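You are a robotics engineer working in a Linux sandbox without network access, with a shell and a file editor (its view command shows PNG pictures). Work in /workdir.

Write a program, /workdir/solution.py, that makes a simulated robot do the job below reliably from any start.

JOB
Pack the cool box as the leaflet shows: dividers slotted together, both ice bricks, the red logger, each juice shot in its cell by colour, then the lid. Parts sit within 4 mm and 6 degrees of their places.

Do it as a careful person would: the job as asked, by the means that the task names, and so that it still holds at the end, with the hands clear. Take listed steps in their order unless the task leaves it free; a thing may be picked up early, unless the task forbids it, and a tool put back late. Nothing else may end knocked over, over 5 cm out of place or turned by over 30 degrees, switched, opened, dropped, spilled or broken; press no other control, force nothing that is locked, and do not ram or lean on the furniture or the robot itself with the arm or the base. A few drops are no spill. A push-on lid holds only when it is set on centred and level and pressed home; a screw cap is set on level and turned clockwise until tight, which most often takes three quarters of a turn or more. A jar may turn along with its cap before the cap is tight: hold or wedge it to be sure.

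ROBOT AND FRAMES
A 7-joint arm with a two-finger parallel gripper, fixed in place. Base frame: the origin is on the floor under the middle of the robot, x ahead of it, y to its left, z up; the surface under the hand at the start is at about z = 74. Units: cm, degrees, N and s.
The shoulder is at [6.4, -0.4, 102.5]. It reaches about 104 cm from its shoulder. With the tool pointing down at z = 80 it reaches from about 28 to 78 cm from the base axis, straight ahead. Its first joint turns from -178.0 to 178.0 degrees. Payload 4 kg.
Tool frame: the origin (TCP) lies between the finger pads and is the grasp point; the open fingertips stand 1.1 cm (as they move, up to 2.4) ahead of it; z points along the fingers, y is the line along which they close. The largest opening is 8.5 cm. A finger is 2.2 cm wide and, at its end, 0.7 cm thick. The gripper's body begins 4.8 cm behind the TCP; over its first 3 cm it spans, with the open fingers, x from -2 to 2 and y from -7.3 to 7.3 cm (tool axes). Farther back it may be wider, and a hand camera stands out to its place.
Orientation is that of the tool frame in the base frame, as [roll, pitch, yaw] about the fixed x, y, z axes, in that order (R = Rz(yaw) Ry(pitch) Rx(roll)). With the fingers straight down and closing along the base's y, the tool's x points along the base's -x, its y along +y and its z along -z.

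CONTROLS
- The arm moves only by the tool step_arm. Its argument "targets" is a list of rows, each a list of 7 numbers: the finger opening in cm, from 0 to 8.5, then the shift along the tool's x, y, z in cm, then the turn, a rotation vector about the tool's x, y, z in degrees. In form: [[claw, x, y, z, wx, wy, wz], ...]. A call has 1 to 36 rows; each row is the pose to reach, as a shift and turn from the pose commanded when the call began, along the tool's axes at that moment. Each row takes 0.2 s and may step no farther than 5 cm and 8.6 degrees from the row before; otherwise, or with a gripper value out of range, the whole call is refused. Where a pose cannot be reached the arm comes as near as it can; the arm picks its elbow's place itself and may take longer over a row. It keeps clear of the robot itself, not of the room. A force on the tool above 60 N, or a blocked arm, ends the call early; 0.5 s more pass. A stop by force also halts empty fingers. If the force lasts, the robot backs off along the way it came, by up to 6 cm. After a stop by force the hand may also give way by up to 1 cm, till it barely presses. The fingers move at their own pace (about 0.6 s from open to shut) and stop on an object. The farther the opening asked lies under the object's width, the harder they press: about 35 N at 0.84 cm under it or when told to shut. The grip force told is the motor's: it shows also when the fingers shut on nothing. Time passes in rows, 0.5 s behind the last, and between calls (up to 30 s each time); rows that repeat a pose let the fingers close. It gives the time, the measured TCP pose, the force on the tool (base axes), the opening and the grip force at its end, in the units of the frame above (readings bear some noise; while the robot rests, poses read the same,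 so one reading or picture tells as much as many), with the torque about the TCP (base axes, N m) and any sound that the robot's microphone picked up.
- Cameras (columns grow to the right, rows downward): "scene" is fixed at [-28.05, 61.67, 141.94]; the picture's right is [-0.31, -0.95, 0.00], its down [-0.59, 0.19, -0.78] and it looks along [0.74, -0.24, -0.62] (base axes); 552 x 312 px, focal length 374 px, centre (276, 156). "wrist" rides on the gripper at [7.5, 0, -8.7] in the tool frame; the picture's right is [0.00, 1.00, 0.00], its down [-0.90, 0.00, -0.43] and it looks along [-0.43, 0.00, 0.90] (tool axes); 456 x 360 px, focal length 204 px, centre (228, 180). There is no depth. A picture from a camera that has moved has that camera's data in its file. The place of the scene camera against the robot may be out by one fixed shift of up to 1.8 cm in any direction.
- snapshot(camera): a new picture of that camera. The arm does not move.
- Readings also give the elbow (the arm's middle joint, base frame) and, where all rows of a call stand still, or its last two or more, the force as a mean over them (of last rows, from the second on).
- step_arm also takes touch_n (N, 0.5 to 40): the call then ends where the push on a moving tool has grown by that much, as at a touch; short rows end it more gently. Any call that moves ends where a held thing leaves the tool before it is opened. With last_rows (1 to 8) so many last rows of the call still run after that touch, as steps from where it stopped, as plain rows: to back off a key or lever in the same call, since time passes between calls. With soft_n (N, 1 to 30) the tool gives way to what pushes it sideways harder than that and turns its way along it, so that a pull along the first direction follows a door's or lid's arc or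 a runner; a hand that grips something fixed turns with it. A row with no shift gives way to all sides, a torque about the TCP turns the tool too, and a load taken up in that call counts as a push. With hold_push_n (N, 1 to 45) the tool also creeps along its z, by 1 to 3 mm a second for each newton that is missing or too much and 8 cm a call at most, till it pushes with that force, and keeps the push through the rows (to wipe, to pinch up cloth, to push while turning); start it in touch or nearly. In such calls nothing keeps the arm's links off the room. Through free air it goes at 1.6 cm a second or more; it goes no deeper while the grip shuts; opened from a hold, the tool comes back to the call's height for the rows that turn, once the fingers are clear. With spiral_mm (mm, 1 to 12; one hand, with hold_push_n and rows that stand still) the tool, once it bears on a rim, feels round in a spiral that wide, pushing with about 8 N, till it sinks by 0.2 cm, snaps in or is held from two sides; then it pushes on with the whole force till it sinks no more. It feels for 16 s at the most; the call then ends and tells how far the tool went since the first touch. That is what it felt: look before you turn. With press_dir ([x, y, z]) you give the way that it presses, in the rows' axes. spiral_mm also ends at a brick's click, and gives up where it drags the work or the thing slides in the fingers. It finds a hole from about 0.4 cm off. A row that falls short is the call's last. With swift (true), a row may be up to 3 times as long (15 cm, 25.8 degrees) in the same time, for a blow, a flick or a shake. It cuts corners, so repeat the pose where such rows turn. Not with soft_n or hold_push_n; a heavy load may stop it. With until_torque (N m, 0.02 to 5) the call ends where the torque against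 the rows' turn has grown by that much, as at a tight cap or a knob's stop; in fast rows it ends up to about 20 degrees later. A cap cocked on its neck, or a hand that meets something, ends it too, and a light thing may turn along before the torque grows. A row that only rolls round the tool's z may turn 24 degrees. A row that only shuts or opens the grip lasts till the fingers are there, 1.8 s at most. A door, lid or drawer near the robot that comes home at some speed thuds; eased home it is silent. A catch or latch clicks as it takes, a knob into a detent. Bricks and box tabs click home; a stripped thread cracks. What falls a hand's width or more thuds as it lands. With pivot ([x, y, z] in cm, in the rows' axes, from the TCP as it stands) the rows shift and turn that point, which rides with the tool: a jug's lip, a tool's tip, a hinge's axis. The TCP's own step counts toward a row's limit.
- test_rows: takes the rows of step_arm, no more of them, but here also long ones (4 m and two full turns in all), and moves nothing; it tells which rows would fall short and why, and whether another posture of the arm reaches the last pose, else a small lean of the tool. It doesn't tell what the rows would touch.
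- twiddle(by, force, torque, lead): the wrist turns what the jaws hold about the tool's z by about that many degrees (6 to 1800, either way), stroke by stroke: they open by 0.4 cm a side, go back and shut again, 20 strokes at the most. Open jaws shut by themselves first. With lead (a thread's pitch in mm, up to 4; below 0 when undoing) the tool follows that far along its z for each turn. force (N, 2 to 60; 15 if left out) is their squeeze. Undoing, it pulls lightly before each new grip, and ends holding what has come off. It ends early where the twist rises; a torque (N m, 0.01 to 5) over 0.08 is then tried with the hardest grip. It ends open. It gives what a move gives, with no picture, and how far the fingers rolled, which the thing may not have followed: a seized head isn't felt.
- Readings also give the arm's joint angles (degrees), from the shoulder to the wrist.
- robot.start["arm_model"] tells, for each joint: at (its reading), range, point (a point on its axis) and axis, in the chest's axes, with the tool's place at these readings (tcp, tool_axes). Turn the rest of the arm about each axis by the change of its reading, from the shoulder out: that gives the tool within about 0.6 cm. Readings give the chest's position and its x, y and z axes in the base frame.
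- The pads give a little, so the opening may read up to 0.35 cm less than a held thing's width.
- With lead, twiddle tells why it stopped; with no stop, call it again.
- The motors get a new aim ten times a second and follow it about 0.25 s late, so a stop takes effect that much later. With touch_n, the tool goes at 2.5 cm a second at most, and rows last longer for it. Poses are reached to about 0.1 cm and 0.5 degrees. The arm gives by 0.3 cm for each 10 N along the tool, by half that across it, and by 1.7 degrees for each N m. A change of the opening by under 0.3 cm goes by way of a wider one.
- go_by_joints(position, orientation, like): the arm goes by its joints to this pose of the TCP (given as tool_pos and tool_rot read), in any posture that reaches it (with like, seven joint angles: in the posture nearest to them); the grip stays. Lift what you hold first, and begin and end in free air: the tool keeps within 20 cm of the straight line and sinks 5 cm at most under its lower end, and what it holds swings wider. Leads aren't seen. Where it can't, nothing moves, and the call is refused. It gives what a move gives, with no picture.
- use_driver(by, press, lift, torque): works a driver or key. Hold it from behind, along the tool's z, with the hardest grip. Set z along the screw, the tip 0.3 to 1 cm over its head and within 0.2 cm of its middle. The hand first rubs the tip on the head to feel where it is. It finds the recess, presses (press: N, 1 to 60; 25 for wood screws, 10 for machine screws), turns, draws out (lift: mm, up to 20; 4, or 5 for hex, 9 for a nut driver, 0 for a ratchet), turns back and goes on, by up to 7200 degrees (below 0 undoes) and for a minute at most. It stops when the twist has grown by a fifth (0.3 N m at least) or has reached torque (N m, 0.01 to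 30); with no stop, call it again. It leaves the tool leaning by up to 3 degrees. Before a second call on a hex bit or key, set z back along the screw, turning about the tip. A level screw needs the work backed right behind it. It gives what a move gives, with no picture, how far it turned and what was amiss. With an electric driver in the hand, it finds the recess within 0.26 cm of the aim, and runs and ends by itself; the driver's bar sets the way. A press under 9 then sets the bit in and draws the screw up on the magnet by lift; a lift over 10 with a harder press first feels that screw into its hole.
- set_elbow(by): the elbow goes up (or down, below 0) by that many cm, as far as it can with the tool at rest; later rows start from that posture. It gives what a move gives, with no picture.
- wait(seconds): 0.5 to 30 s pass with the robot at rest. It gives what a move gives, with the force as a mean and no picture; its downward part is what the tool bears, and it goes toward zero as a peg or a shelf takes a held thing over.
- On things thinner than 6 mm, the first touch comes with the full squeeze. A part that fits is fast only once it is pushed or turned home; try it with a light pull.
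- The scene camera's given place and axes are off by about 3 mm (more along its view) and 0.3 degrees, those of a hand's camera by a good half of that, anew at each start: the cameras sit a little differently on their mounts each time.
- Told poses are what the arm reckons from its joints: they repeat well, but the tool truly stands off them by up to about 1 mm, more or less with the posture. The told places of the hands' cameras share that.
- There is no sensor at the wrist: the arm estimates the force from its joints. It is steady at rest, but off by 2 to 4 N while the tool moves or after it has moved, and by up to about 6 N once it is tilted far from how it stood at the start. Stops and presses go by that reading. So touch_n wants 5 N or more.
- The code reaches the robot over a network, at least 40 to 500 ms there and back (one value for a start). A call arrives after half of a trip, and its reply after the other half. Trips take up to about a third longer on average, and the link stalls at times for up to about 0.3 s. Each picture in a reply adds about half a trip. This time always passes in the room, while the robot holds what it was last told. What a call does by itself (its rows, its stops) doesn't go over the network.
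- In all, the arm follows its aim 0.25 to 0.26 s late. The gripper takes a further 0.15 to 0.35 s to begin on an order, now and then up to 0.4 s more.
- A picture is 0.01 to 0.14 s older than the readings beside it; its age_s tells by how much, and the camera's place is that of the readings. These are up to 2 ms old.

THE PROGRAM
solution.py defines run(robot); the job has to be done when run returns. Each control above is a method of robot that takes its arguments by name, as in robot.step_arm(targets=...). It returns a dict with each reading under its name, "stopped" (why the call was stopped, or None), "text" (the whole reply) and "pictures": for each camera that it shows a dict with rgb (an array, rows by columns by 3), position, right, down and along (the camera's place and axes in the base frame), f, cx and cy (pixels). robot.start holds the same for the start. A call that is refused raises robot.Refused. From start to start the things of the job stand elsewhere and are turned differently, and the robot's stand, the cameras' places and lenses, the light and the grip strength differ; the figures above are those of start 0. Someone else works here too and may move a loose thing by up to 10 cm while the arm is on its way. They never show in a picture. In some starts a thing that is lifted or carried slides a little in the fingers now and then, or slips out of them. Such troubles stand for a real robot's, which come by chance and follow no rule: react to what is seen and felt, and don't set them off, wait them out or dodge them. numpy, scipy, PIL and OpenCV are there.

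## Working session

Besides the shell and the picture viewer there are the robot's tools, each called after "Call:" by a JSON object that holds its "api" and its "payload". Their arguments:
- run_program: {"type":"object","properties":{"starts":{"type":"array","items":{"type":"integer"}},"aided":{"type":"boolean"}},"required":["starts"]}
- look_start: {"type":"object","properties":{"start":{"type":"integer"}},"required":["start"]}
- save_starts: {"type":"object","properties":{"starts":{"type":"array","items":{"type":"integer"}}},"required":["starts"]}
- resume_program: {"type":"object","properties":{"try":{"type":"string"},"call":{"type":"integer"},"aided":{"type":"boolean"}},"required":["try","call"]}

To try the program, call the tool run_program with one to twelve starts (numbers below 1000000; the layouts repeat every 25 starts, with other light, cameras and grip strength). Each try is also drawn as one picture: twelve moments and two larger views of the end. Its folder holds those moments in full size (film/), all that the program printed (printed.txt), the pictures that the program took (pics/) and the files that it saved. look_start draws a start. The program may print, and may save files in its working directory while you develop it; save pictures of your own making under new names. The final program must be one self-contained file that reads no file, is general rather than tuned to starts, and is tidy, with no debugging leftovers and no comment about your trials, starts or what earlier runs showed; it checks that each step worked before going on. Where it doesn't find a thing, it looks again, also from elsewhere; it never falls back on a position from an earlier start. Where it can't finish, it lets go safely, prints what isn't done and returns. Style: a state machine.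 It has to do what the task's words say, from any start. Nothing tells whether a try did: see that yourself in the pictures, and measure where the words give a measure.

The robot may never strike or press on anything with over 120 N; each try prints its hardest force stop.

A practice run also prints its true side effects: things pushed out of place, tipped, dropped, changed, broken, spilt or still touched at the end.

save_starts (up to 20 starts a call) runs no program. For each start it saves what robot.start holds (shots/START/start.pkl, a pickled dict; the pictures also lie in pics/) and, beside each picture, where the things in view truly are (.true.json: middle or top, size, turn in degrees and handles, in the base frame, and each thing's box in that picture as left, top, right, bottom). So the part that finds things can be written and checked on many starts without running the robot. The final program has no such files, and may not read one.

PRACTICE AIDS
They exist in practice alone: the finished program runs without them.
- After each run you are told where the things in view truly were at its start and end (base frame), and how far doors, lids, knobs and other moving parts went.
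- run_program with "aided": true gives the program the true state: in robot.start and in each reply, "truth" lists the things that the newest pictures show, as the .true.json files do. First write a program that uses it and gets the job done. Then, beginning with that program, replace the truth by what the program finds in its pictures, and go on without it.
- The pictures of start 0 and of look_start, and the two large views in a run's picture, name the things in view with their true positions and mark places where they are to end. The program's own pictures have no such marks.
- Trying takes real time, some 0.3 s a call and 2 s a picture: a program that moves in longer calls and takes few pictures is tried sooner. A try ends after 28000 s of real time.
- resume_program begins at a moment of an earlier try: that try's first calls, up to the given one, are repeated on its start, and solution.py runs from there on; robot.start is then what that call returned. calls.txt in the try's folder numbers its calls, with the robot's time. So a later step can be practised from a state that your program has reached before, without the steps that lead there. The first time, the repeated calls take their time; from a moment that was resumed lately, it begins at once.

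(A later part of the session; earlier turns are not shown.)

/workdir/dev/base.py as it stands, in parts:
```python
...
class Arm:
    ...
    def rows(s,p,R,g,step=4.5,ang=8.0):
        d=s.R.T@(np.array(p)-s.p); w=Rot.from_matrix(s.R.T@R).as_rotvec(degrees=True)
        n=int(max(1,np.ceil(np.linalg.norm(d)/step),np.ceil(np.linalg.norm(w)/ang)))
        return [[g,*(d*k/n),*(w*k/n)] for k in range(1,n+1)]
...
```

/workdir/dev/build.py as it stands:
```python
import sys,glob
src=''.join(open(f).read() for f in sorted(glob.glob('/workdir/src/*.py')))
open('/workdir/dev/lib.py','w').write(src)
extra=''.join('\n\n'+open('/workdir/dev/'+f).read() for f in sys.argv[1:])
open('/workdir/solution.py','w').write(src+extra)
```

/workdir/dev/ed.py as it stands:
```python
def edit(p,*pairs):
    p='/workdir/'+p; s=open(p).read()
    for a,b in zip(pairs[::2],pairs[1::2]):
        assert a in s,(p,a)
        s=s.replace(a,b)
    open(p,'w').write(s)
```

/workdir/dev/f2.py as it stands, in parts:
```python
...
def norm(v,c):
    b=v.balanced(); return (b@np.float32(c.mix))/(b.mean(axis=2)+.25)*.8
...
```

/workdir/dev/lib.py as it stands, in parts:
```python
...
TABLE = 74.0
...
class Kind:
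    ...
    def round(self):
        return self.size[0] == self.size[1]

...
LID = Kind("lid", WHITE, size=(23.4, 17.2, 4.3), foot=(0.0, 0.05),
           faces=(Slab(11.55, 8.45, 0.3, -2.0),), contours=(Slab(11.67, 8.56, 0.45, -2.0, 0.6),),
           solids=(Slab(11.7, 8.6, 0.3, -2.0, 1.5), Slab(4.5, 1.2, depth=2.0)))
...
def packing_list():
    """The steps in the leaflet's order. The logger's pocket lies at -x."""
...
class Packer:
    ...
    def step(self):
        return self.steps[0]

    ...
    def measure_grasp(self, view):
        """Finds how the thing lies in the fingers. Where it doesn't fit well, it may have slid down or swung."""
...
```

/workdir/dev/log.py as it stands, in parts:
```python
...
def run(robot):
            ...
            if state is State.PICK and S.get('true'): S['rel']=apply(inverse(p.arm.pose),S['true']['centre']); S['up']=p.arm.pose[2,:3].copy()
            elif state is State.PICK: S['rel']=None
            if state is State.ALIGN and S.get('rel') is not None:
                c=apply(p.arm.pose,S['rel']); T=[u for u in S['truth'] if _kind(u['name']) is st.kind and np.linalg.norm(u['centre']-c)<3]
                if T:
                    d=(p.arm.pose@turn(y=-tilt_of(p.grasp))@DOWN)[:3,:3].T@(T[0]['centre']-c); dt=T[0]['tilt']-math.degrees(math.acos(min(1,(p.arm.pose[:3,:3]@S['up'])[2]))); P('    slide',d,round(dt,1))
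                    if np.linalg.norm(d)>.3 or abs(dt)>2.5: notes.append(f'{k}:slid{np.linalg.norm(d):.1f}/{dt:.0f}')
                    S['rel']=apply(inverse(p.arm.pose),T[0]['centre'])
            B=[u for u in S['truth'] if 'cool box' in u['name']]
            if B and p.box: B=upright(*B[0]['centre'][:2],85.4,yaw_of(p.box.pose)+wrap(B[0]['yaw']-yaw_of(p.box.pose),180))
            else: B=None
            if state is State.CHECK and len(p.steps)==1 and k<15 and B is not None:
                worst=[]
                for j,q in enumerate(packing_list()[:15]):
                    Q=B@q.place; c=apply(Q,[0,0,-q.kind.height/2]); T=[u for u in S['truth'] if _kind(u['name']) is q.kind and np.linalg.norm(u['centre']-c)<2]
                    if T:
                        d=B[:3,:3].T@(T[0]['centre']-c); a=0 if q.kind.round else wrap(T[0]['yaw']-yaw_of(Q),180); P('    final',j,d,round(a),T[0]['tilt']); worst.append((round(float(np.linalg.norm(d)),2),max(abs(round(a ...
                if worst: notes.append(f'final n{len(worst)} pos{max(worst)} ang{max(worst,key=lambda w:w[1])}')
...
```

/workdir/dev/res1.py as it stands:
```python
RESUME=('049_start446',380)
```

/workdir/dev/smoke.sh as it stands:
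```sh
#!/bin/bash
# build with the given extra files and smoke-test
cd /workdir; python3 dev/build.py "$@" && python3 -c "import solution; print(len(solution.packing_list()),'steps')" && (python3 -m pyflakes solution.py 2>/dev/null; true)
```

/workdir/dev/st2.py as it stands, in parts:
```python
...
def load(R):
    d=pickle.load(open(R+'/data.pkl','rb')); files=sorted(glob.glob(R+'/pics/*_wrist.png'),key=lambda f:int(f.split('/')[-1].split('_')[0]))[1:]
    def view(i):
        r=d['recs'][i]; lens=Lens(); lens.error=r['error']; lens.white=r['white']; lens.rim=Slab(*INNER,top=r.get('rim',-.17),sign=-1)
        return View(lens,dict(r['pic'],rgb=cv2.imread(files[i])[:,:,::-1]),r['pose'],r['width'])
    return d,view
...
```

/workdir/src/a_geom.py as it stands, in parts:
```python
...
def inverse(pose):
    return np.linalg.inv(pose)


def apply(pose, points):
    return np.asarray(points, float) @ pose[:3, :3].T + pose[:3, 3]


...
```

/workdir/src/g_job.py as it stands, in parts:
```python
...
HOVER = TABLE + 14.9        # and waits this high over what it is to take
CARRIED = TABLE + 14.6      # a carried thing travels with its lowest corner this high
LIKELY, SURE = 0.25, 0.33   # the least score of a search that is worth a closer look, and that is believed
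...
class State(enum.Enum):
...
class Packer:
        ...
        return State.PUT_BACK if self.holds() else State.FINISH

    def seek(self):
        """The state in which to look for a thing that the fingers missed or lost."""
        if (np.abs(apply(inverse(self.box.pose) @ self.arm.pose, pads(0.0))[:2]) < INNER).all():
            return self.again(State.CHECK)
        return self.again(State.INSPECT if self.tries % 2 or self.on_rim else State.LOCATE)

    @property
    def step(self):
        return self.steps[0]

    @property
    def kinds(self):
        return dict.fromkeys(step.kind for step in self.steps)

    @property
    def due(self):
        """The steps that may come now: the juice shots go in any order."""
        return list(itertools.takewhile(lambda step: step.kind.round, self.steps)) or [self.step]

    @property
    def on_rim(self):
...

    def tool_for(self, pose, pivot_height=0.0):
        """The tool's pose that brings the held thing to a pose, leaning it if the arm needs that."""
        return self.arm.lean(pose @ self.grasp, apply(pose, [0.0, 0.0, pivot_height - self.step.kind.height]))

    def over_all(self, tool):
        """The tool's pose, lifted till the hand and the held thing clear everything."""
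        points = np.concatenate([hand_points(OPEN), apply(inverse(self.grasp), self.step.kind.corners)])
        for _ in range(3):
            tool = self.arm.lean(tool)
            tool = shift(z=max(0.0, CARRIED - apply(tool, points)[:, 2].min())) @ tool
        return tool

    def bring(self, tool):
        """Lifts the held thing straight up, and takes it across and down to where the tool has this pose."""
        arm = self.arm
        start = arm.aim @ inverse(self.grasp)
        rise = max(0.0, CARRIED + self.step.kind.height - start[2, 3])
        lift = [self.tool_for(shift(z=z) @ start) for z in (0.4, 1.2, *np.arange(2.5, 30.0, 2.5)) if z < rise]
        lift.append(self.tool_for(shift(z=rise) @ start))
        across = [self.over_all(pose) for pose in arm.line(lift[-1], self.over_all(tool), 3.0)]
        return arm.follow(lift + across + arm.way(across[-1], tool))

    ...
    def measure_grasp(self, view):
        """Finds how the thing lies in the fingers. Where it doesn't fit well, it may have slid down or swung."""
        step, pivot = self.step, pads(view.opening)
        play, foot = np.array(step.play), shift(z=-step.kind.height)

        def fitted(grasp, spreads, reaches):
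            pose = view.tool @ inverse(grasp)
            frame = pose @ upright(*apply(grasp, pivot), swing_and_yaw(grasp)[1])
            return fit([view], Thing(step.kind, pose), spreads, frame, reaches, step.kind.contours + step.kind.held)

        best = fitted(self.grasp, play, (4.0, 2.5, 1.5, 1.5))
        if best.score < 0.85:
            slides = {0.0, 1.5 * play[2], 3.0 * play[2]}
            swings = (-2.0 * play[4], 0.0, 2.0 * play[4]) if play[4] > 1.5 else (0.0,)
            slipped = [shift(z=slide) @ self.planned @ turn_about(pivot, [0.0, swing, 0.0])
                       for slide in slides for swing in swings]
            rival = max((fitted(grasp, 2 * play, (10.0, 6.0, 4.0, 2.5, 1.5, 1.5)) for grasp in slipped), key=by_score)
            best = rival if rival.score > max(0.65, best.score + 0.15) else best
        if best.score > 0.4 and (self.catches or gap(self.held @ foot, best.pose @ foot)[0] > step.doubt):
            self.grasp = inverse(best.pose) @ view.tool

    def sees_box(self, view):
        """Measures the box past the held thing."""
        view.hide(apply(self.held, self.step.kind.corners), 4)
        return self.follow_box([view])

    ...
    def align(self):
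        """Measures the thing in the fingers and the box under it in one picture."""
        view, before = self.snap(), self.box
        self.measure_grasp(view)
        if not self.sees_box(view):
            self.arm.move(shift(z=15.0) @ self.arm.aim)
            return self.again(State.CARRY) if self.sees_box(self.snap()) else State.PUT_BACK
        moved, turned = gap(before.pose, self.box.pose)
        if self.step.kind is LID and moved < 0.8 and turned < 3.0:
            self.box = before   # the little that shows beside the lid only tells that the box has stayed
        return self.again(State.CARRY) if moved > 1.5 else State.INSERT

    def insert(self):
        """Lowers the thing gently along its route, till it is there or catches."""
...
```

Call:
{"api": "run_program", "payload": {"starts": [459,460,461,462,463,464,465,466,467,468,469,470], "aided": true}}

```text
start 459: the program ran to its end; ended at 721 s after 383 calls; force stops 0; side effects: none; picture: runs/054_start459/film.png
truly, at the start (base frame, cm): white cool box middle [54.9, 46.6, 79.7], turned 49.0 degrees; white foam lid middle [39.4, 69.1, 76.1], turned -51.0 degrees; long card divider middle [23.3, 58.0, 77.9], turned -44.0 degrees; short card divider middle [16.7, 59.3, 77.9], turned -44.0 degrees; short card divider middle [24.9, 51.4, 77.9], turned -44.0 degrees; short card divider middle [14.2, 56.7, 77.9], turned -44.0 degrees; red temperature logger middle [34.2, 41.8, 78.1], turned 95.0 degrees; blue ice brick middle [70.7, 28.0, 78.8], turned -45.0 degrees; blue ice brick middle [75.0, 32.2, 78.8], turned -45.0 degrees; orange juice shot middle [66.1, 25.7, 78.6], turned 63.0 degrees; green juice shot middle [50.8, 17.5, 78.2], turned 8.0 degrees; green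 juice shot middle [68.2, 18.2, 78.6], turned -37.0 degrees; orange juice shot middle [65.3, 10.4, 78.6], turned 114.0 degrees; purple juice shot middle [58.4, 19.7, 78.6], turned 103.0 degrees; orange juice shot middle [60.0, 6.5, 78.2], turned 16.0 degrees; orange juice shot middle [59.5, 28.7, 78.6], turned 177.0 degrees
truly, at the end (base frame, cm): white cool box middle [55.1, 46.7, 79.7], turned 49.0 degrees; white foam lid middle [55.0, 46.8, 86.8], turned -131.0 degrees; grey cold tray middle [67.3, 24.6, 74.8], turned -45.0 degrees; cool box leaflet middle [74.2, 69.2, 87.3], turned -53.0 degrees
The cool box is packed and shut.
notes final n14 pos(0.15, 0, 7) ang(0.05, 0, 0) press0.38>0.06 | t 720.6 calls 383 fmax 23

start 460: the program ran to its end; ended at 709 s after 383 calls; force stops 0; side effects: none; picture: runs/054_start460/film.png
truly, at the start (base frame, cm): white cool box middle [57.7, 50.0, 79.7], turned 35.0 degrees; white foam lid middle [45.7, 75.1, 76.1], turned 117.0 degrees; long card divider middle [28.3, 60.1, 77.9], turned -48.0 degrees; short card divider middle [21.8, 62.0, 77.9], turned -48.0 degrees; short card divider middle [29.4, 53.5, 77.9], turned -48.0 degrees; short card divider middle [19.1, 59.6, 77.9], turned -48.0 degrees; red temperature logger middle [40.5, 39.2, 78.1], turned -55.0 degrees; blue ice brick middle [74.2, 31.5, 78.8], turned -45.0 degrees; blue ice brick middle [78.5, 35.8, 78.8], turned -45.0 degrees; orange juice shot middle [67.0, 28.3, 78.6], turned -45.0 degrees; green juice shot middle [48.1, 34.5, 78.2], turned -59.0 degrees; green juice shot middle [71.0, 24.3, 78.6], turned 29.0 degrees; orange juice shot middle [71.2, 14.9, 78.6], turned -160.0 degrees; purple juice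 shot middle [54.6, 19.8, 78.2], turned -121.0 degrees; orange juice shot middle [61.2, 13.5, 78.2], turned -164.0 degrees; orange juice shot middle [63.1, 32.2, 78.6], turned 177.0 degrees
truly, at the end (base frame, cm): white cool box middle [58.0, 50.1, 79.7], turned 35.0 degrees; white foam lid middle [57.9, 50.1, 86.8], turned 35.0 degrees; grey cold tray middle [70.9, 28.1, 74.8], turned -45.0 degrees
The cool box is packed and shut.
notes final n14 pos(0.19, 0, 5) ang(0.08, 2, 2) press0.09>0.06 | t 708.7 calls 383 fmax 24

start 461: the program ran to its end; ended at 789 s after 405 calls; force stops 0; side effects: none; picture: runs/054_start461/film.png
truly, at the start (base frame, cm): white cool box middle [55.5, 39.3, 79.7], turned 45.0 degrees; white foam lid middle [38.2, 65.9, 76.1], turned 58.0 degrees; long card divider middle [28.0, 50.4, 77.9], turned -39.0 degrees; short card divider middle [21.3, 51.2, 77.9], turned -39.0 degrees; short card divider middle [30.2, 44.0, 77.9], turned -39.0 degrees; short card divider middle [19.1, 48.4, 77.9], turned -39.0 degrees; red temperature logger middle [32.1, 29.6, 78.1], turned 116.0 degrees; blue ice brick middle [70.7, 20.9, 78.8], turned -45.0 degrees; blue ice brick middle [75.0, 25.2, 78.8], turned -45.0 degrees; orange juice shot middle [63.5, 17.7, 78.6], turned -45.0 degrees; green juice shot middle [40.3, 23.3, 78.2], turned -61.0 degrees; green juice shot middle [67.5, 13.7, 78.6], turned 29.0 degrees; orange juice shot middle [60.4, -0.1, 78.2], turned 6.0 degrees; purple juice shot middle [58.4, 12.6, 78.6], turned 103.0 degrees; orange juice shot middle [63.4, 7.0, 78.6], turned -156.0 degrees; orange juice shot middle [59.4, 22.5, 78.6], turned 17.0 degrees
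truly, at the end (base frame, cm): white cool box middle [55.6, 39.5, 79.7], turned 46.0 degrees; white foam lid middle [55.6, 39.5, 86.8], turned 46.0 degrees; grey cold tray middle [67.3, 17.5, 74.8], turned -45.0 degrees; black divider rack middle [25.7, 47.6, 75.1], turned -39.0 degrees
The cool box is packed and shut.
notes 0:CARRY>LOCATE@27 (now 0.2 off, tilt 0) 2:catch6.5 14:moved2 final n14 pos(0.19, 0, 7) ang(0.11, 1, 1) press0.27>0.06 | t 788.6 calls 405 fmax 21

start 462: the program ran to its end; ended at 790 s after 399 calls; force stops 0; side effects: none; picture: runs/054_start462/film.png
truly, at the start (base frame, cm): white cool box middle [48.4, 37.5, 79.7], turned 45.0 degrees; white foam lid middle [36.6, 59.5, 76.1], turned 149.0 degrees; long card divider middle [17.5, 50.7, 77.9], turned -34.0 degrees; short card divider middle [10.8, 50.9, 77.9], turned -34.0 degrees; short card divider middle [20.3, 44.6, 77.9], turned -34.0 degrees; short card divider middle [8.8, 47.9, 77.9], turned -34.0 degrees; red temperature logger middle [30.3, 33.5, 78.1], turned -14.0 degrees; blue ice brick middle [63.6, 20.9, 78.8], turned -45.0 degrees; blue ice brick middle [67.9, 25.2, 78.8], turned -45.0 degrees; orange juice shot middle [56.4, 17.7, 78.6], turned -45.0 degrees; green juice shot middle [48.6, 19.1, 78.6], turned -115.0 degrees; green juice shot middle [60.4, 13.7, 78.6], turned 29.0 degrees; orange juice shot middle [61.5, -4.6, 78.2], turned -120.0 degrees; purple juice shot middle [45.3, 7.4, 78.2], turned -154.0 degrees; orange juice shot middle [52.1, 1.5, 78.2], turned 29.0 degrees; orange juice shot middle [53.5, 24.4, 78.6], turned 131.0 degrees
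truly, at the end (base frame, cm): white cool box middle [48.6, 37.7, 79.7], turned 45.0 degrees; white foam lid middle [48.5, 37.6, 86.8], turned 45.0 degrees; grey cold tray middle [60.2, 17.5, 74.8], turned -45.0 degrees
The cool box is packed and shut.
notes 13:moved2 final n14 pos(0.18, 0, 8) ang(0.01, 2, 2) 15:PICK>LOCATE@367 15:moved6 press0.04>0.01 | t 789.7 calls 399 fmax 26

start 463: the program ran to its end; ended at 704 s after 394 calls; force stops 0; side effects: none; picture: runs/054_start463/film.png
truly, at the start (base frame, cm): white cool box middle [53.4, 51.4, 79.7], turned 54.0 degrees; white foam lid middle [37.3, 72.9, 76.1], turned -3.0 degrees; long card divider middle [20.1, 62.1, 77.9], turned -42.0 degrees; short card divider middle [13.4, 63.3, 77.9], turned -42.0 degrees; short card divider middle [21.9, 55.6, 77.9], turned -42.0 degrees; short card divider middle [11.0, 60.6, 77.9], turned -42.0 degrees; red temperature logger middle [35.6, 42.5, 78.1], turned 39.0 degrees; blue ice brick middle [66.8, 30.5, 78.8], turned -45.0 degrees; blue ice brick middle [71.0, 34.8, 78.8], turned -45.0 degrees; orange juice shot middle [59.6, 27.2, 78.6], turned -45.0 degrees; green juice shot middle [50.6, 26.0, 78.6], turned -8.0 degrees; green juice shot middle [63.6, 23.3, 78.6], turned 29.0 degrees; orange juice shot middle [77.3, 8.0, 78.2], turned 135.0 degrees; purple juice shot middle [54.6, 22.1, 78.6], turned 103.0 degrees; orange juice shot middle [61.7, 16.0, 78.6], turned -59.0 degrees; orange juice shot middle [55.6, 31.1, 78.6], turned 177.0 degrees
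truly, at the end (base frame, cm): white cool box middle [53.4, 51.7, 79.7], turned 54.0 degrees; white foam lid middle [53.4, 51.6, 86.8], turned 54.0 degrees; grey cold tray middle [63.4, 27.1, 74.8], turned -45.0 degrees
The cool box is packed and shut.
notes 4:CARRY>LOCATE@121 (now 0.2 off, tilt 0) final n14 pos(0.3, 0, 7) ang(0.13, 1, 3) press0.14>0.12 | t 704.2 calls 394 fmax 24

start 464: the program ran to its end; ended at 723 s after 404 calls; force stops 0; side effects: none; picture: runs/054_start464/film.png
truly, at the start (base frame, cm): white cool box middle [58.4, 50.4, 79.7], turned 46.0 degrees; white foam lid middle [38.0, 67.6, 76.1], turned 152.0 degrees; long card divider middle [22.7, 57.7, 77.9], turned -41.0 degrees; short card divider middle [13.7, 56.0, 77.9], turned -41.0 degrees; red temperature logger middle [41.8, 40.9, 78.1], turned 82.0 degrees; blue ice brick middle [71.2, 27.8, 78.8], turned -44.0 degrees; blue ice brick middle [75.4, 32.1, 78.8], turned -44.0 degrees; orange juice shot middle [64.1, 24.4, 78.6], turned -44.0 degrees; green juice shot middle [45.7, 27.5, 78.2], turned 90.0 degrees; green juice shot middle [68.1, 20.5, 78.6], turned 30.0 degrees; orange juice shot middle [76.9, 9.9, 78.2], turned -134.0 degrees; purple juice shot middle [59.1, 19.2, 78.6], turned 104.0 degrees; orange juice shot middle [55.5, 13.6, 78.2], turned -130.0 degrees; orange juice shot middle [60.0, 28.3, 78.6], turned 178.0 degrees; purple juice shot middle [72.1, 16.6, 78.6], turned -145.0 degrees; grey cold tray middle [67.9, 24.3, 74.8], turned -44.0 degrees
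truly, at the end (base frame, cm): white cool box middle [58.5, 50.9, 79.7], turned 46.0 degrees; white foam lid middle [58.5, 50.9, 86.8], turned 46.0 degrees; grey cold tray middle [67.9, 24.3, 74.8], turned -44.0 degrees
The cool box is packed and shut.
notes 0:CARRY>LOCATE@30 (now 0.2 off, tilt 0) 11:CARRY>LOCATE@288 (now 0.6 off, tilt 0) 14:moved2 final n14 pos(0.2, 0, 5) ang(0.06, 1, 1) press0.28>0.21 | t 723.2 calls 404 fmax 21

start 465: the program ran to its end; ended at 739 s after 406 calls; force stops 0; side effects: none; picture: runs/054_start465/film.png
truly, at the start (base frame, cm): white cool box middle [50.0, 35.3, 79.7], turned 44.0 degrees; white foam lid middle [40.6, 59.6, 76.1], turned -143.0 degrees; long card divider middle [21.9, 48.2, 77.9], turned -45.0 degrees; short card divider middle [15.3, 49.6, 77.9], turned -45.0 degrees; short card divider middle [23.4, 41.6, 77.9], turned -45.0 degrees; short card divider middle [12.8, 47.1, 77.9], turned -45.0 degrees; red temperature logger middle [17.1, 36.0, 78.1], turned -115.0 degrees; blue ice brick middle [67.2, 17.4, 78.8], turned -45.0 degrees; blue ice brick middle [71.4, 21.6, 78.8], turned -45.0 degrees; orange juice shot middle [60.0, 14.1, 78.6], turned -45.0 degrees; green juice shot middle [46.7, 6.4, 78.2], turned 106.0 degrees; green juice shot middle [63.9, 10.2, 78.6], turned 29.0 degrees; orange juice shot middle [65.1, -4.3, 78.2], turned 35.0 degrees; purple juice shot middle [54.9, 9.1, 78.6], turned 103.0 degrees; orange juice shot middle [58.8, 5.1, 78.6], turned 140.0 degrees; orange juice shot middle [56.0, 18.1, 78.6], turned 177.0 degrees
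truly, at the end (base frame, cm): white cool box middle [50.2, 35.3, 79.7], turned 44.0 degrees; white foam lid middle [50.2, 35.3, 86.8], turned -136.0 degrees; grey cold tray middle [63.8, 14.0, 74.8], turned -45.0 degrees
The cool box is packed and shut.
notes 9:CARRY>LOCATE@234 (now 0.4 off, tilt 0) 14:CHOOSE>SURVEY@344 final n14 pos(0.19, 0, 10) ang(0.12, 1, 1) press0.05>0.03 | t 738.6 calls 406 fmax 26

start 466: the program ran to its end; ended at 785 s after 430 calls; force stops 0; side effects: none; picture: runs/054_start466/film.png
truly, at the start (base frame, cm): white cool box middle [44.4, 55.3, 79.7], turned 48.0 degrees; white foam lid middle [27.6, 83.0, 76.1], turned 30.0 degrees; long card divider middle [13.9, 68.2, 77.9], turned -42.0 degrees; short card divider middle [7.3, 69.3, 77.9], turned -42.0 degrees; short card divider middle [15.8, 61.7, 77.9], turned -42.0 degrees; short card divider middle [4.9, 66.7, 77.9], turned -42.0 degrees; red temperature logger middle [28.1, 46.9, 78.1], turned -167.0 degrees; blue ice brick middle [60.1, 38.6, 78.8], turned -45.0 degrees; blue ice brick middle [64.3, 42.9, 78.8], turned -45.0 degrees; orange juice shot middle [52.9, 35.4, 78.6], turned -45.0 degrees; green juice shot middle [43.8, 34.2, 78.6], turned -8.0 degrees; green juice shot middle [60.5, 31.5, 78.6], turned -105.0 degrees; orange juice shot middle [63.6, 15.7, 78.2], turned 74.0 degrees; purple juice shot middle [47.8, 30.3, 78.6], turned 103.0 degrees; orange juice shot middle [51.8, 26.3, 78.6], turned 140.0 degrees; orange juice shot middle [49.7, 41.6, 78.6], turned -141.0 degrees
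truly, at the end (base frame, cm): white cool box middle [60.8, 32.5, 79.7], turned 32.0 degrees; white foam lid middle [60.9, 32.5, 86.8], turned 32.0 degrees; grey cold tray middle [67.8, 12.7, 74.8], turned -58.0 degrees
The cool box is packed and shut.
notes 3:catch2.8 final n14 pos(0.21, 0, 11) ang(0.07, 1, 1) 15:ALIGN>PUT_BACK@380 15:PUT_BACK>SURVEY@385 press0.52>0.03 | t 784.8 calls 430 fmax 23

start 467: the program ran to its end; ended at 735 s after 395 calls; force stops 0; side effects: none; picture: runs/054_start467/film.png
truly, at the start (base frame, cm): white cool box middle [58.9, 46.8, 79.7], turned 60.0 degrees; white foam lid middle [40.5, 68.1, 76.1], turned -122.0 degrees; long card divider middle [28.8, 52.4, 77.9], turned -41.0 degrees; short card divider middle [22.1, 53.5, 77.9], turned -41.0 degrees; short card divider middle [30.7, 46.0, 77.9], turned -41.0 degrees; short card divider middle [19.8, 50.7, 77.9], turned -41.0 degrees; red temperature logger middle [44.4, 36.7, 78.1], turned 95.0 degrees; blue ice brick middle [74.2, 24.5, 78.8], turned -45.0 degrees; blue ice brick middle [78.5, 28.7, 78.8], turned -45.0 degrees; orange juice shot middle [67.0, 21.2, 78.6], turned -45.0 degrees; green juice shot middle [42.3, 30.3, 78.2], turned -27.0 degrees; green juice shot middle [71.0, 17.3, 78.6], turned 29.0 degrees; orange juice shot middle [62.9, 3.8, 78.2], turned 33.0 degrees; purple juice shot middle [59.7, 17.3, 78.6], turned -120.0 degrees; orange juice shot middle [58.6, 9.7, 78.2], turned 87.0 degrees; orange juice shot middle [63.1, 25.2, 78.6], turned 177.0 degrees
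truly, at the end (base frame, cm): white cool box middle [59.0, 47.0, 79.7], turned 61.0 degrees; white foam lid middle [59.0, 46.9, 86.8], turned -119.0 degrees; grey cold tray middle [70.9, 21.1, 74.8], turned -45.0 degrees
The cool box is packed and shut.
notes 8:CARRY>LOCATE@212 (now 0.1 off, tilt 0) final n14 pos(0.22, 0, 13) ang(0.08, 1, 2) press0.11>0.07 | t 735.2 calls 395 fmax 24

start 468: the program ran to its end; ended at 826 s after 406 calls; force stops 0; side effects: none; picture: runs/054_start468/film.png
truly, at the start (base frame, cm): white cool box middle [39.4, 40.8, 79.7], turned 133.0 degrees; white foam lid middle [30.3, 69.7, 76.1], turned -43.0 degrees; long card divider middle [17.8, 60.0, 77.9], turned -46.0 degrees; short card divider middle [11.2, 61.6, 77.9], turned -46.0 degrees; short card divider middle [19.2, 53.5, 77.9], turned -46.0 degrees; short card divider middle [8.7, 59.1, 77.9], turned -46.0 degrees; red temperature logger middle [13.5, 46.8, 78.1], turned 150.0 degrees; blue ice brick middle [63.6, 28.0, 78.8], turned -45.0 degrees; blue ice brick middle [67.9, 32.2, 78.8], turned -45.0 degrees; orange juice shot middle [56.4, 24.7, 78.6], turned -45.0 degrees; green juice shot middle [47.4, 23.6, 78.6], turned -8.0 degrees; green juice shot middle [60.4, 20.8, 78.6], turned 29.0 degrees; orange juice shot middle [55.3, 5.2, 78.2], turned 99.0 degrees; purple juice shot middle [51.3, 19.7, 78.6], turned 103.0 degrees; orange juice shot middle [47.7, 12.6, 78.2], turned -63.0 degrees; orange juice shot middle [52.5, 28.7, 78.6], turned 177.0 degrees
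truly, at the end (base frame, cm): white cool box middle [39.5, 41.0, 79.7], turned 133.0 degrees; white foam lid middle [39.4, 41.0, 86.8], turned -47.0 degrees; grey cold tray middle [60.2, 24.6, 74.8], turned -45.0 degrees
The cool box is packed and shut.
notes 8:CARRY>LOCATE@208 (now 0.8 off, tilt 0) 10:CHECK>RESEAT@274 final n14 pos(0.16, 0, 11) ang(0.05, 0, 0) press0.05>-0.01 | t 825.6 calls 406 fmax 23

start 469: the program ran to its end; ended at 669 s after 384 calls; force stops 0; side effects: none; picture: runs/054_start469/film.png
truly, at the start (base frame, cm): white cool box middle [54.7, 37.7, 79.7], turned 47.0 degrees; white foam lid middle [38.2, 61.4, 76.1], turned 40.0 degrees; long card divider middle [23.7, 51.7, 77.9], turned -43.0 degrees; short card divider middle [17.1, 53.0, 77.9], turned -43.0 degrees; short card divider middle [25.4, 45.2, 77.9], turned -43.0 degrees; short card divider middle [14.6, 50.4, 77.9], turned -43.0 degrees; red temperature logger middle [33.8, 37.2, 78.1], turned -38.0 degrees; blue ice brick middle [70.7, 20.9, 78.8], turned -45.0 degrees; blue ice brick middle [75.0, 25.2, 78.8], turned -45.0 degrees; orange juice shot middle [63.5, 17.7, 78.6], turned -45.0 degrees; green juice shot middle [54.4, 16.5, 78.6], turned -8.0 degrees; green juice shot middle [69.4, 11.7, 78.6], turned -135.0 degrees; orange juice shot middle [69.5, -3.8, 78.2], turned -133.0 degrees; purple juice shot middle [59.8, 11.2, 78.6], turned -94.0 degrees; orange juice shot middle [60.5, 0.0, 78.2], turned -14.0 degrees; orange juice shot middle [59.5, 21.6, 78.6], turned 177.0 degrees
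truly, at the end (base frame, cm): white cool box middle [54.7, 38.0, 79.7], turned 46.0 degrees; white foam lid middle [54.6, 37.9, 86.8], turned 46.0 degrees; grey cold tray middle [67.3, 17.5, 74.8], turned -45.0 degrees
The cool box is packed and shut.
notes 13:moved2 final n14 pos(0.16, 0, 13) ang(0.08, 1, 3) press0.06>0.06 | t 669.1 calls 384 fmax 24

start 470: the program ran to its end; ended at 827 s after 400 calls; force stops 0; side effects: none; picture: runs/054_start470/film.png
truly, at the start (base frame, cm): white cool box middle [60.2, 45.6, 79.7], turned 38.0 degrees; white foam lid middle [42.7, 63.7, 76.1], turned -37.0 degrees; long card divider middle [28.1, 54.0, 77.9], turned -57.0 degrees; short card divider middle [22.0, 56.8, 77.9], turned -57.0 degrees; short card divider middle [28.2, 47.2, 77.9], turned -57.0 degrees; short card divider middle [19.0, 54.9, 77.9], turned -57.0 degrees; red temperature logger middle [41.9, 37.9, 78.1], turned -163.0 degrees; blue ice brick middle [74.5, 24.4, 78.8], turned -44.0 degrees; blue ice brick middle [78.6, 28.7, 78.8], turned -44.0 degrees; orange juice shot middle [67.3, 21.1, 78.6], turned -44.0 degrees; green juice shot middle [58.2, 19.8, 78.6], turned -7.0 degrees; green juice shot middle [71.3, 17.2, 78.6], turned 30.0 degrees; orange juice shot middle [75.1, 0.3, 78.2], turned 140.0 degrees; purple juice shot middle [62.3, 15.9, 78.6], turned 104.0 degrees; orange juice shot middle [66.3, 12.0, 78.6], turned 141.0 degrees; orange juice shot middle [64.3, 27.8, 78.6], turned -129.0 degrees
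truly, at the end (base frame, cm): white cool box middle [60.4, 45.9, 79.7], turned 38.0 degrees; white foam lid middle [60.3, 46.0, 86.8], turned -142.0 degrees; grey cold tray middle [71.1, 21.0, 74.8], turned -44.0 degrees
The cool box is packed and shut.
notes 3:CHOOSE>SURVEY@93 final n14 pos(0.17, 0, 4) ang(0.08, 0, 0) press0.16>0.15 | t 826.9 calls 400 fmax 20
```

```bash
cd /workdir; awk '/^CHECK 14/{f=1} f{print}' runs/054_start466/log.txt | grep -v "final\|search.*0\.[0-2][0-9]\[[^]]*\]$" | cut -c1-170 | head -50; sed -n '362,386p' runs/054_start466/calls.txt | tr '\n' ';'
```

```text
CHECK 14 orange juice shot call 362 t 640.5
      fit cool box 1.00 d[ 0.03 -0.01 -0.  ][-0.    0.   -0.11] err[ 0.   -0.06 -0.  ] yaw-0.1 tilt0.0/0
      search orange ju 0.87[51.21 59.61]
      search orange ju 0.62[50.97 59.73]
      search orange ju 0.60[50.97 58.89]
      search orange ju
      search orange ju
      fit orange ju 0.70 d[ 0.03  0.01 -0.09][ 0. -0.  0.] err[-0.02 -0.06 -0.04] yaw0.0 tilt0.0/0
    seen 14 [ 0.03  0.01 -0.09] 0.0
    placed err[-0.05  0.01  0.05] yaw0.0 tilt0.0/0
CHOOSE 15 lid call 367 t 645.4
LOCATE 15 lid call 367 t 645.4
      search lid 0.84[27.6  82.99]
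AIM 15 lid call 369 t 649.0
      fit lid 1.00 d[-0.05 -0.04 -0.05][-0.    0.   -0.33] err[-0.05 -0.04 -0.  ] yaw-0.0 tilt0.0/0
      fit lid 1.00 d[ 0.    0.01 -0.  ][-0.    0.   -0.01] err[-0.05 -0.04 -0.  ] yaw-0.0 tilt0.0/0
PICK 15 lid call 373 t 657.5
    width 2.48 tilt 28 roll -55 lean 3.4
CARRY 15 lid call 376 t 664.5
ALIGN 15 lid call 377 t 670.7
      fit lid 0.12 d[ 0.14 -0.14 -0.47][-0.75  6.27 -0.45] err[ 1.05 -0.86  2.67] yaw-10.8 tilt5.8/34
      fit lid 0.27 d[-0.19 -0.26 -1.85][-3.37 22.16 -3.2 ] err[ 0.37 -1.1   2.1 ] yaw-14.1 tilt13.2/34
      fit lid 0.27 d[-0.12 -0.26 -1.54][-2.92 17.23 -2.76] err[ 0.28 -1.09  2.08] yaw-13.5 tilt14.2/34
      fit lid 0.20 d[ 2.14 -0.74 -0.93][ 3.    5.98 -1.16] err[ 2.81 -1.11  2.65] yaw-11.3 tilt9.5/34
      fit lid 0.25 d[-0.25 -0.21 -1.68][-2.63 21.26 -3.88] err[ 0.5  -0.97  1.83] yaw-14.6 tilt12.2/34
      fit lid 0.25 d[-0.14 -0.25 -1.23][-2.51 16.08 -3.54] err[ 0.4  -1.04  1.95] yaw-14.2 tilt13.0/34
      fit lid 0.21 d[ 2.22 -0.74 -0.56][ 2.48  6.02 -1.78] err[ 2.9  -1.11  2.58] yaw-11.9 tilt9.3/34
      fit lid 0.19 d[ 1.43 -0.54 -1.38][ 2.18 14.49 -2.15] err[ 2.59 -0.94  2.1 ] yaw-12.2 tilt6.1/34
      fit lid 0.25 d[-0.14 -0.24 -1.07][-1.64 14.02 -4.83] err[ 0.63 -0.92  1.67] yaw-15.3 tilt10.9/34
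      fit lid 0.32 d[ 3.19 -0.56 -1.17][-1.16  5.85 -5.91] err[ 4.07 -0.87  1.54] yaw-16.3 tilt8.7/34
      fit cool box 0.00 d[ 0. -0.  0.][ 0.  0. -0.] err[ 5.91 27.54 -0.  ] yaw15.9 tilt0.0/0
      search cool box
      fit cool box 0.00 d[ 0. -0.  0.][ 0.  0. -0.] err[ 5.91 27.54 -0.  ] yaw15.9 tilt0.0/0
      search cool box
    held err[ 1.4  -0.64  3.02] yaw-9.3 tilt0.1/34 w 2.45
PUT_BACK 15 lid call 380 t 673.2
    call 383 stopped in row 12: the force on the tool changed by as much  [ 0.6 -1.4  1.1] 2.4 
SURVEY 15 lid call 385 t 692.2
      search cool box 0.82[60.57 32.04]
      fit cool box 1.00 d[0.32 0.16 0.  ][-0.    0.   -0.87] err[ 0.02 -0.07  0.  ] yaw0.3 tilt0.0/0
      search lid 0.86[28.  82.6]
CHOOSE 15 lid call 401 t 722.1
LOCATE 15 lid call 401 t 722.1
      search lid 0.83[28.   82.76]
AIM 15 lid call 403 t 730.9
      fit lid 0.99 d[ 0.11  0.03 -0.03][-0.   -0.    0.09] err[-0.05 -0.04  0.02] yaw0.4 tilt0.0/0
      fit lid 1.00 d[0.02 0.01 0.  ][ 0.   -0.    0.02] err[-0.02 -0.03  0.02] yaw0.5 tilt0.0/0
PICK 15 lid call 407 t 739.8
    width 2.48 tilt 28 roll -56 lean 3.3
CARRY 15 lid call 410 t 747.4
362 640.5 s step_arm;363 641.7 s step_arm;364 643.3 s step_arm;365 643.4 s snapshot;366 645.4 s step_arm;367 645.5 s snapshot;368 649.0 s step_arm;369 649.0 s snapshot;370 653.5 s step_arm;371 656.1 s step_arm;372 656.2 s snapshot;373 657.5 s step_arm;374 661.1 s step_arm;375 663.1 s step_arm;376 664.5 s step_arm;377 670.7 s step_arm;378 670.8 s snapshot;379 673.2 s step_arm;380 673.3 s snapshot;381 678.8 s step_arm;382 686.6 s step_arm;383 689.6 s step_arm;384 690.8 s step_arm;385 692.2 s step_arm;386 693.7 s step_arm;
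```

View /workdir/runs/054_start466/film.png

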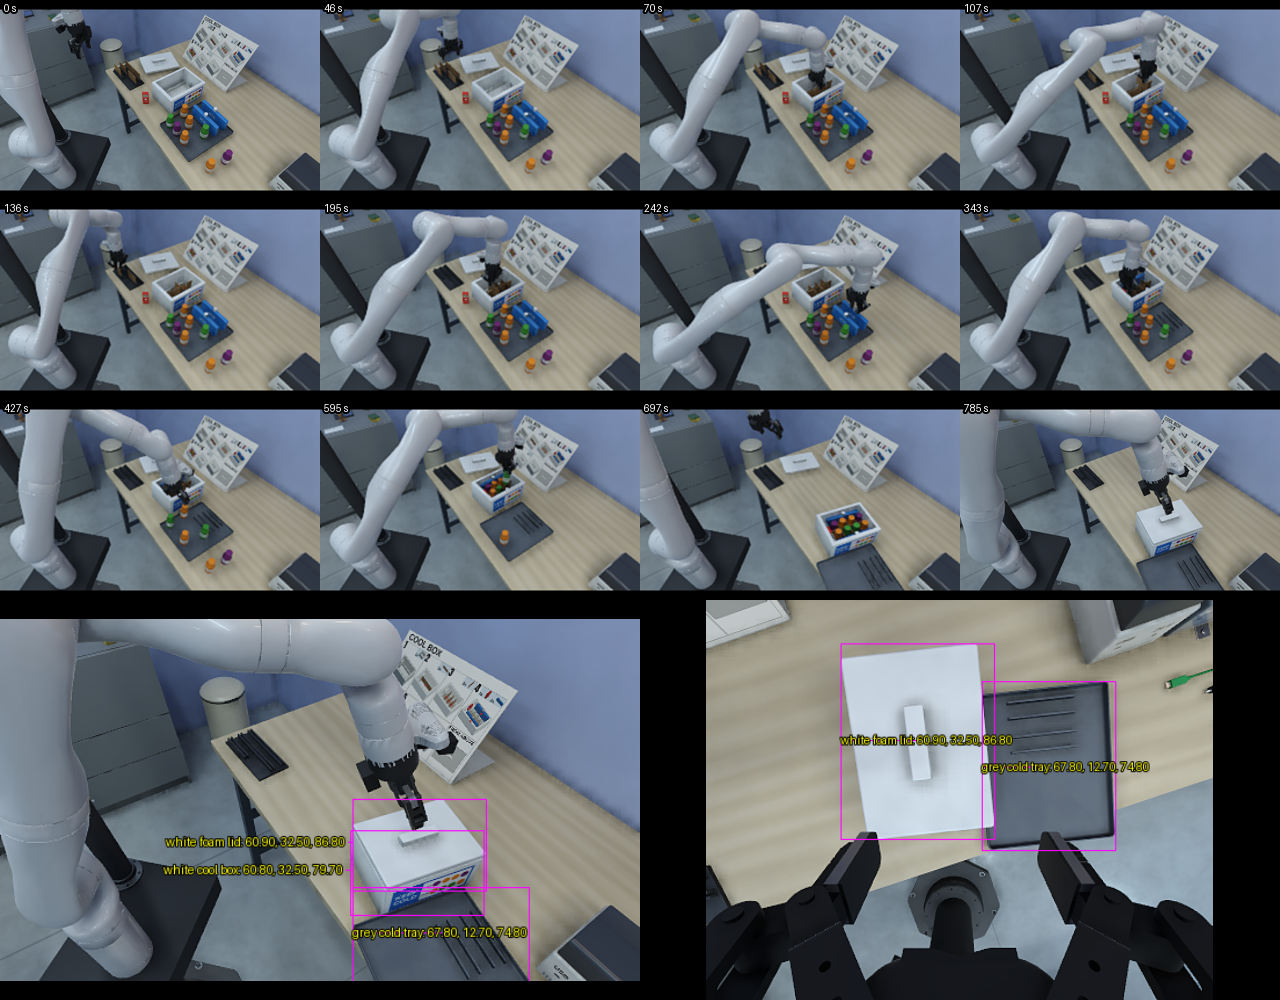

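```bash
cd /workdir; for f in runs/04[1469]*/log.txt runs/05[24]*/log.txt; do grep -A1 "^ALIGN 15" $f | grep "fit lid" | awk '{printf "%s ", $3}'; done | tr ' ' '\n' | sort -n | head -24 | tr '\n' ' '; echo; echo "box shift over runs:"; python3 - <<'E'
import glob,pickle,numpy as np
for R in sorted(glob.glob('/workdir/runs/0[345]*')):
    try: d=pickle.load(open(R+'/data.pkl','rb'))
    except Exception: continue
    B=[(r['call'],r['step'],r['name'],np.array(u['centre'][:2])) for r in d['recs'] for u in r['truth'] if u['name']=='white cool box']
    out=[(b[0],b[1],b[2],round(float(np.linalg.norm(b[3]-a[3])),1)) for a,b in zip(B,B[1:]) if np.linalg.norm(b[3]-a[3])>0.55]
    if out: print(R[-12:],out[:6])
E
```

```text
0.12 0.31 0.34 0.37 0.39 0.41 0.43 0.47 0.48 0.49 0.49 0.49 0.49 0.49 0.49 0.50 0.50 0.51 0.54 0.57 0.65 0.65 0.68 0.68 
box shift over runs:
044_start414 [(144, 2, 'align', 0.6), (357, 2, 'align', 0.8)]
054_start466 [(378, 15, 'align', 28.2)]
```

```bash
cd /workdir; for f in runs/04[1469]*/log.txt runs/05[24]*/log.txt; do a=$(grep -A1 "^ALIGN 15" $f | grep "fit lid" | awk '$3<0.85{printf "%s ", $3}'); [ -n "$a" ] && echo "${f:5:12} $a"; done; cd dev; cat > w9.py <<'E'
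from st2 import *
import lib
steps=packing_list()
class P(Packer):
    def __init__(s): pass
class A: pass
f0=lib.fit; sc=[]
def f1(*a,**k): r=f0(*a,**k); sc.append(r.score); return r
lib.fit=f1; rows={}
for R in sorted(sum([glob.glob(f'/workdir/runs/{a}*') for a in sys.argv[1:]],[])):
    d,view=load(R); n={}
    for i,r in enumerate(d['recs']):
        if r['name']=='align' and r['step'] in (0,4,5,15) and n.get(r['step'],0)<1:
            n[r['step']]=1; c=[c for c in d['cps'] if c['call']<r['call']][-1]
            p=P(); p.steps=[steps[r['step']]]; p.arm=A(); p.arm.pose=r['pose']; p.grasp=r['grasp']; p.planned=c['rest'][0]; p.catches=c['rest'][3]
            sc.clear(); p.measure_grasp(view(i)); rows.setdefault(p.step.kind.name,[]).append((round(float(max(sc)),2),R[-3:]))
for k,v in rows.items(): print(k,len(v),sorted(v)[:8])
E
python3 w9.py 041 044 046 049 052 054
```

```text
041_start400 0.65 
041_start403 0.74 
041_start404 0.68 
046_start414 0.69 
046_start425 0.68 
046_start435 0.31 0.37 0.50 0.47 0.49 0.49 0.49 0.48 0.49 0.49 0.50 0.49 0.51 0.54 
049_start435 0.57 
049_start439 0.43 
049_start441 0.70 
049_start444 0.71 
049_start446 0.39 
052_start450 0.74 
052_start453 0.78 
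052_start458 0.65 
054_start460 0.76 
054_start464 0.41 
054_start466 0.12 0.34 
long divider 72 [(0.77, '468'), (0.78, '418'), (0.79, '447'), (0.82, '460'), (0.85, '410'), (0.85, '426'), (0.85, '443'), (0.86, '406')]
ice brick 142 [(0.81, '403'), (0.86, '404'), (0.86, '426'), (0.87, '418'), (0.87, '439'), (0.88, '404'), (0.88, '414'), (0.88, '419')]
lid 70 [(0.32, '466'), (0.86, '449'), (0.87, '437'), (0.87, '457'), (0.88, '442'), (0.91, '467'), (0.94, '464'), (0.96, '407')]
```

```bash
cd /workdir; python3 - <<'E'
import sys; sys.path.insert(0,'dev')
from ed import edit
edit('src/g_job.py','''    def tool_for(self, pose, pivot_height=0.0):
''','''    @property
    def carry_height(self):
        """How high the held thing's lowest corner travels: a long thing gets room to swing in the fingers."""
        return CARRIED + 0.27 * (self.step.kind.size[0] - 4.0)

    def tool_for(self, pose, pivot_height=0.0):
''','''max(0.0, CARRIED - apply(tool, points)[:, 2].min())''','''max(0.0, self.carry_height - apply(tool, points)[:, 2].min())''',
'''max(0.0, CARRIED + self.step.kind.height - start[2, 3])''','''max(0.0, self.carry_height + self.step.kind.height - start[2, 3])''',
'''CARRIED = TABLE + 14.6      # a carried thing travels with its lowest corner this high''','''CARRIED = TABLE + 14.8      # a small thing is carried with its lowest corner this high''',
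'''        """Finds how the thing lies in the fingers. Where it doesn't fit well, it may have slid down or swung."""''',
'''        """Finds how the thing lies in the fingers, also if it has slid down or swung. Returns how well that fits."""''',
'''            self.grasp = inverse(best.pose) @ view.tool
''','''            self.grasp = inverse(best.pose) @ view.tool
        return best.score
''','''        self.measure_grasp(view)
        if not self.sees_box(view):
''','''        score = self.measure_grasp(view)
        if self.step.kind is LID and score < 0.7:
            return State.PUT_BACK
        if not self.sees_box(view):
''')
E
echo "RESUME=('054_start466',376)" > dev/res1.py; dev/smoke.sh log.py res1.py
```

```text
16 steps
```

Call:
{"api": "resume_program", "payload": {"try": "054_start466", "call": 376, "aided": true}}

```text
start 466: the program ran to its end; ended at 703 s after 19 calls; force stops 0; side effects: none; picture: runs/055_start466/film.png
truly, at the start (base frame, cm): white cool box middle [44.4, 55.3, 79.7], turned 48.0 degrees; white foam lid middle [27.6, 83.0, 76.1], turned 30.0 degrees; long card divider middle [13.9, 68.2, 77.9], turned -42.0 degrees; short card divider middle [7.3, 69.3, 77.9], turned -42.0 degrees; short card divider middle [15.8, 61.7, 77.9], turned -42.0 degrees; short card divider middle [4.9, 66.7, 77.9], turned -42.0 degrees; red temperature logger middle [28.1, 46.9, 78.1], turned -167.0 degrees; blue ice brick middle [60.1, 38.6, 78.8], turned -45.0 degrees; blue ice brick middle [64.3, 42.9, 78.8], turned -45.0 degrees; orange juice shot middle [52.9, 35.4, 78.6], turned -45.0 degrees; green juice shot middle [43.8, 34.2, 78.6], turned -8.0 degrees; green juice shot middle [60.5, 31.5, 78.6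], turned -105.0 degrees; orange juice shot middle [63.6, 15.7, 78.2], turned 74.0 degrees; purple juice shot middle [47.8, 30.3, 78.6], turned 103.0 degrees; orange juice shot middle [51.8, 26.3, 78.6], turned 140.0 degrees; orange juice shot middle [49.7, 41.6, 78.6], turned -141.0 degrees
truly, at the end (base frame, cm): white cool box middle [44.3, 55.4, 79.7], turned 48.0 degrees; white foam lid middle [44.2, 55.3, 86.8], turned 48.0 degrees; grey cold tray middle [56.7, 35.2, 74.8], turned -45.0 degrees
The cool box is packed and shut.
notes press0.12>0.20 | t 702.5 calls 395 fmax 24
```

```bash
cd /workdir; cut -c1-150 $(ls -d runs/*_start466 | tail -1)/log.txt | grep -v search | head -40
```

```text
CARRY 15 lid call 376 t None
ALIGN 15 lid call 377 t 671.3
      fit lid 0.25 d[-0.19 -0.34 -0.44][ 2.9   0.23 -0.92] err[-0.25 -0.32  1.02] yaw-1.4 tilt2.8/10
      fit lid 0.39 d[ 1.82  0.49 -2.35][-0.09 15.13  2.9 ] err[1.63 0.25 0.4 ] yaw2.4 tilt6.1/10
      fit lid 0.99 d[ 0.44  0.04 -1.88][ 1.09 12.83  0.67] err[-0.01 -0.06  0.09] yaw0.3 tilt9.9/10
      fit lid 0.69 d[ 3.45 -0.3  -1.8 ][4.19 6.82 0.55] err[ 2.93 -0.31  0.14] yaw0.3 tilt10.7/10
      fit lid 0.99 d[ 0.31  0.04 -1.81][ 1.12 18.83  0.61] err[-0.01 -0.06  0.09] yaw0.3 tilt9.9/10
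      fit lid 0.99 d[ 0.44  0.04 -1.43][ 1.09 12.83  0.67] err[-0.01 -0.06  0.09] yaw0.3 tilt9.9/10
      fit lid 0.69 d[ 3.45 -0.3  -1.35][4.18 6.83 0.55] err[ 2.93 -0.31  0.14] yaw0.3 tilt10.6/10
      fit lid 0.39 d[ 1.76  0.44 -1.45][ 0.16 14.82  3.04] err[1.58 0.21 0.37] yaw2.6 tilt5.8/10
      fit lid 0.99 d[ 0.44  0.04 -0.98][ 1.09 12.83  0.67] err[-0.01 -0.06  0.09] yaw0.3 tilt9.9/10
      fit lid 0.66 d[ 2.28 -0.3  -0.77][4.04 6.84 0.55] err[ 1.75 -0.3   0.14] yaw0.3 tilt10.6/10
      fit cool box 1.00 d[-0.02  0.01 -0.  ][-0.    0.   -0.19] err[-0.01 -0.05 -0.  ] yaw-0.3 tilt0.0/0
    held err[ 0.   -0.06  0.09] yaw0.3 tilt9.9/10 w 2.4
INSERT 15 lid call 378 t 671.3
    left 0.12 [2.1 0.1 4.1] lean 0.2
PRESS 15 lid call 383 t 685.7
    call 385  [ 0.  -2.9 14.1] 2.4 
    call 386  [-1.7 -3.8 18.4] 2.4 
    call 387  [-2.8 -5.7 23.4] 2.4 
RELEASE 15 lid call 388 t 691.3
CHECK 15 lid call 390 t 693.8
      fit lid 1.00 d[-0.01 -0.03  0.02][-0.   0.  -0.2] err[-0.   -0.08  0.02] yaw-0.1 tilt0.0/0
    seen 15 [-0.01 -0.03  0.02] 0.0
    placed err[ 0.14 -0.01  0.  ] yaw0.0 tilt0.0/0
CHOOSE 16  call 394 t 697.9
FINISH 16  call 394 t 697.9
notes press0.12>0.20 | t 702.5 calls 395 fmax 24
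```

```bash
cd /workdir; python3 - <<'E'
import sys; sys.path.insert(0,'dev')
from ed import edit
edit('dev/log.py',"""            B=[u for u in S['truth'] if 'cool box' in u['name']]
""","""            B=[u for u in S['truth'] if u['name']=='white cool box']
            for u in S['truth']:
                if u['name'] in('white cool box','grey cold tray','black divider rack','cool box leaflet'):
                    c0=S.setdefault(u['name'],np.array(u['centre']))
                    if np.linalg.norm(c0-u['centre'])>0.9: notes.append(f"{k}:SHOVED {u['name'][-4:]} {np.linalg.norm(c0-u['centre']):.1f}"); S[u['name']]=np.array(u['centre'])
""")
E
dev/smoke.sh log.py
```

```text
16 steps
```

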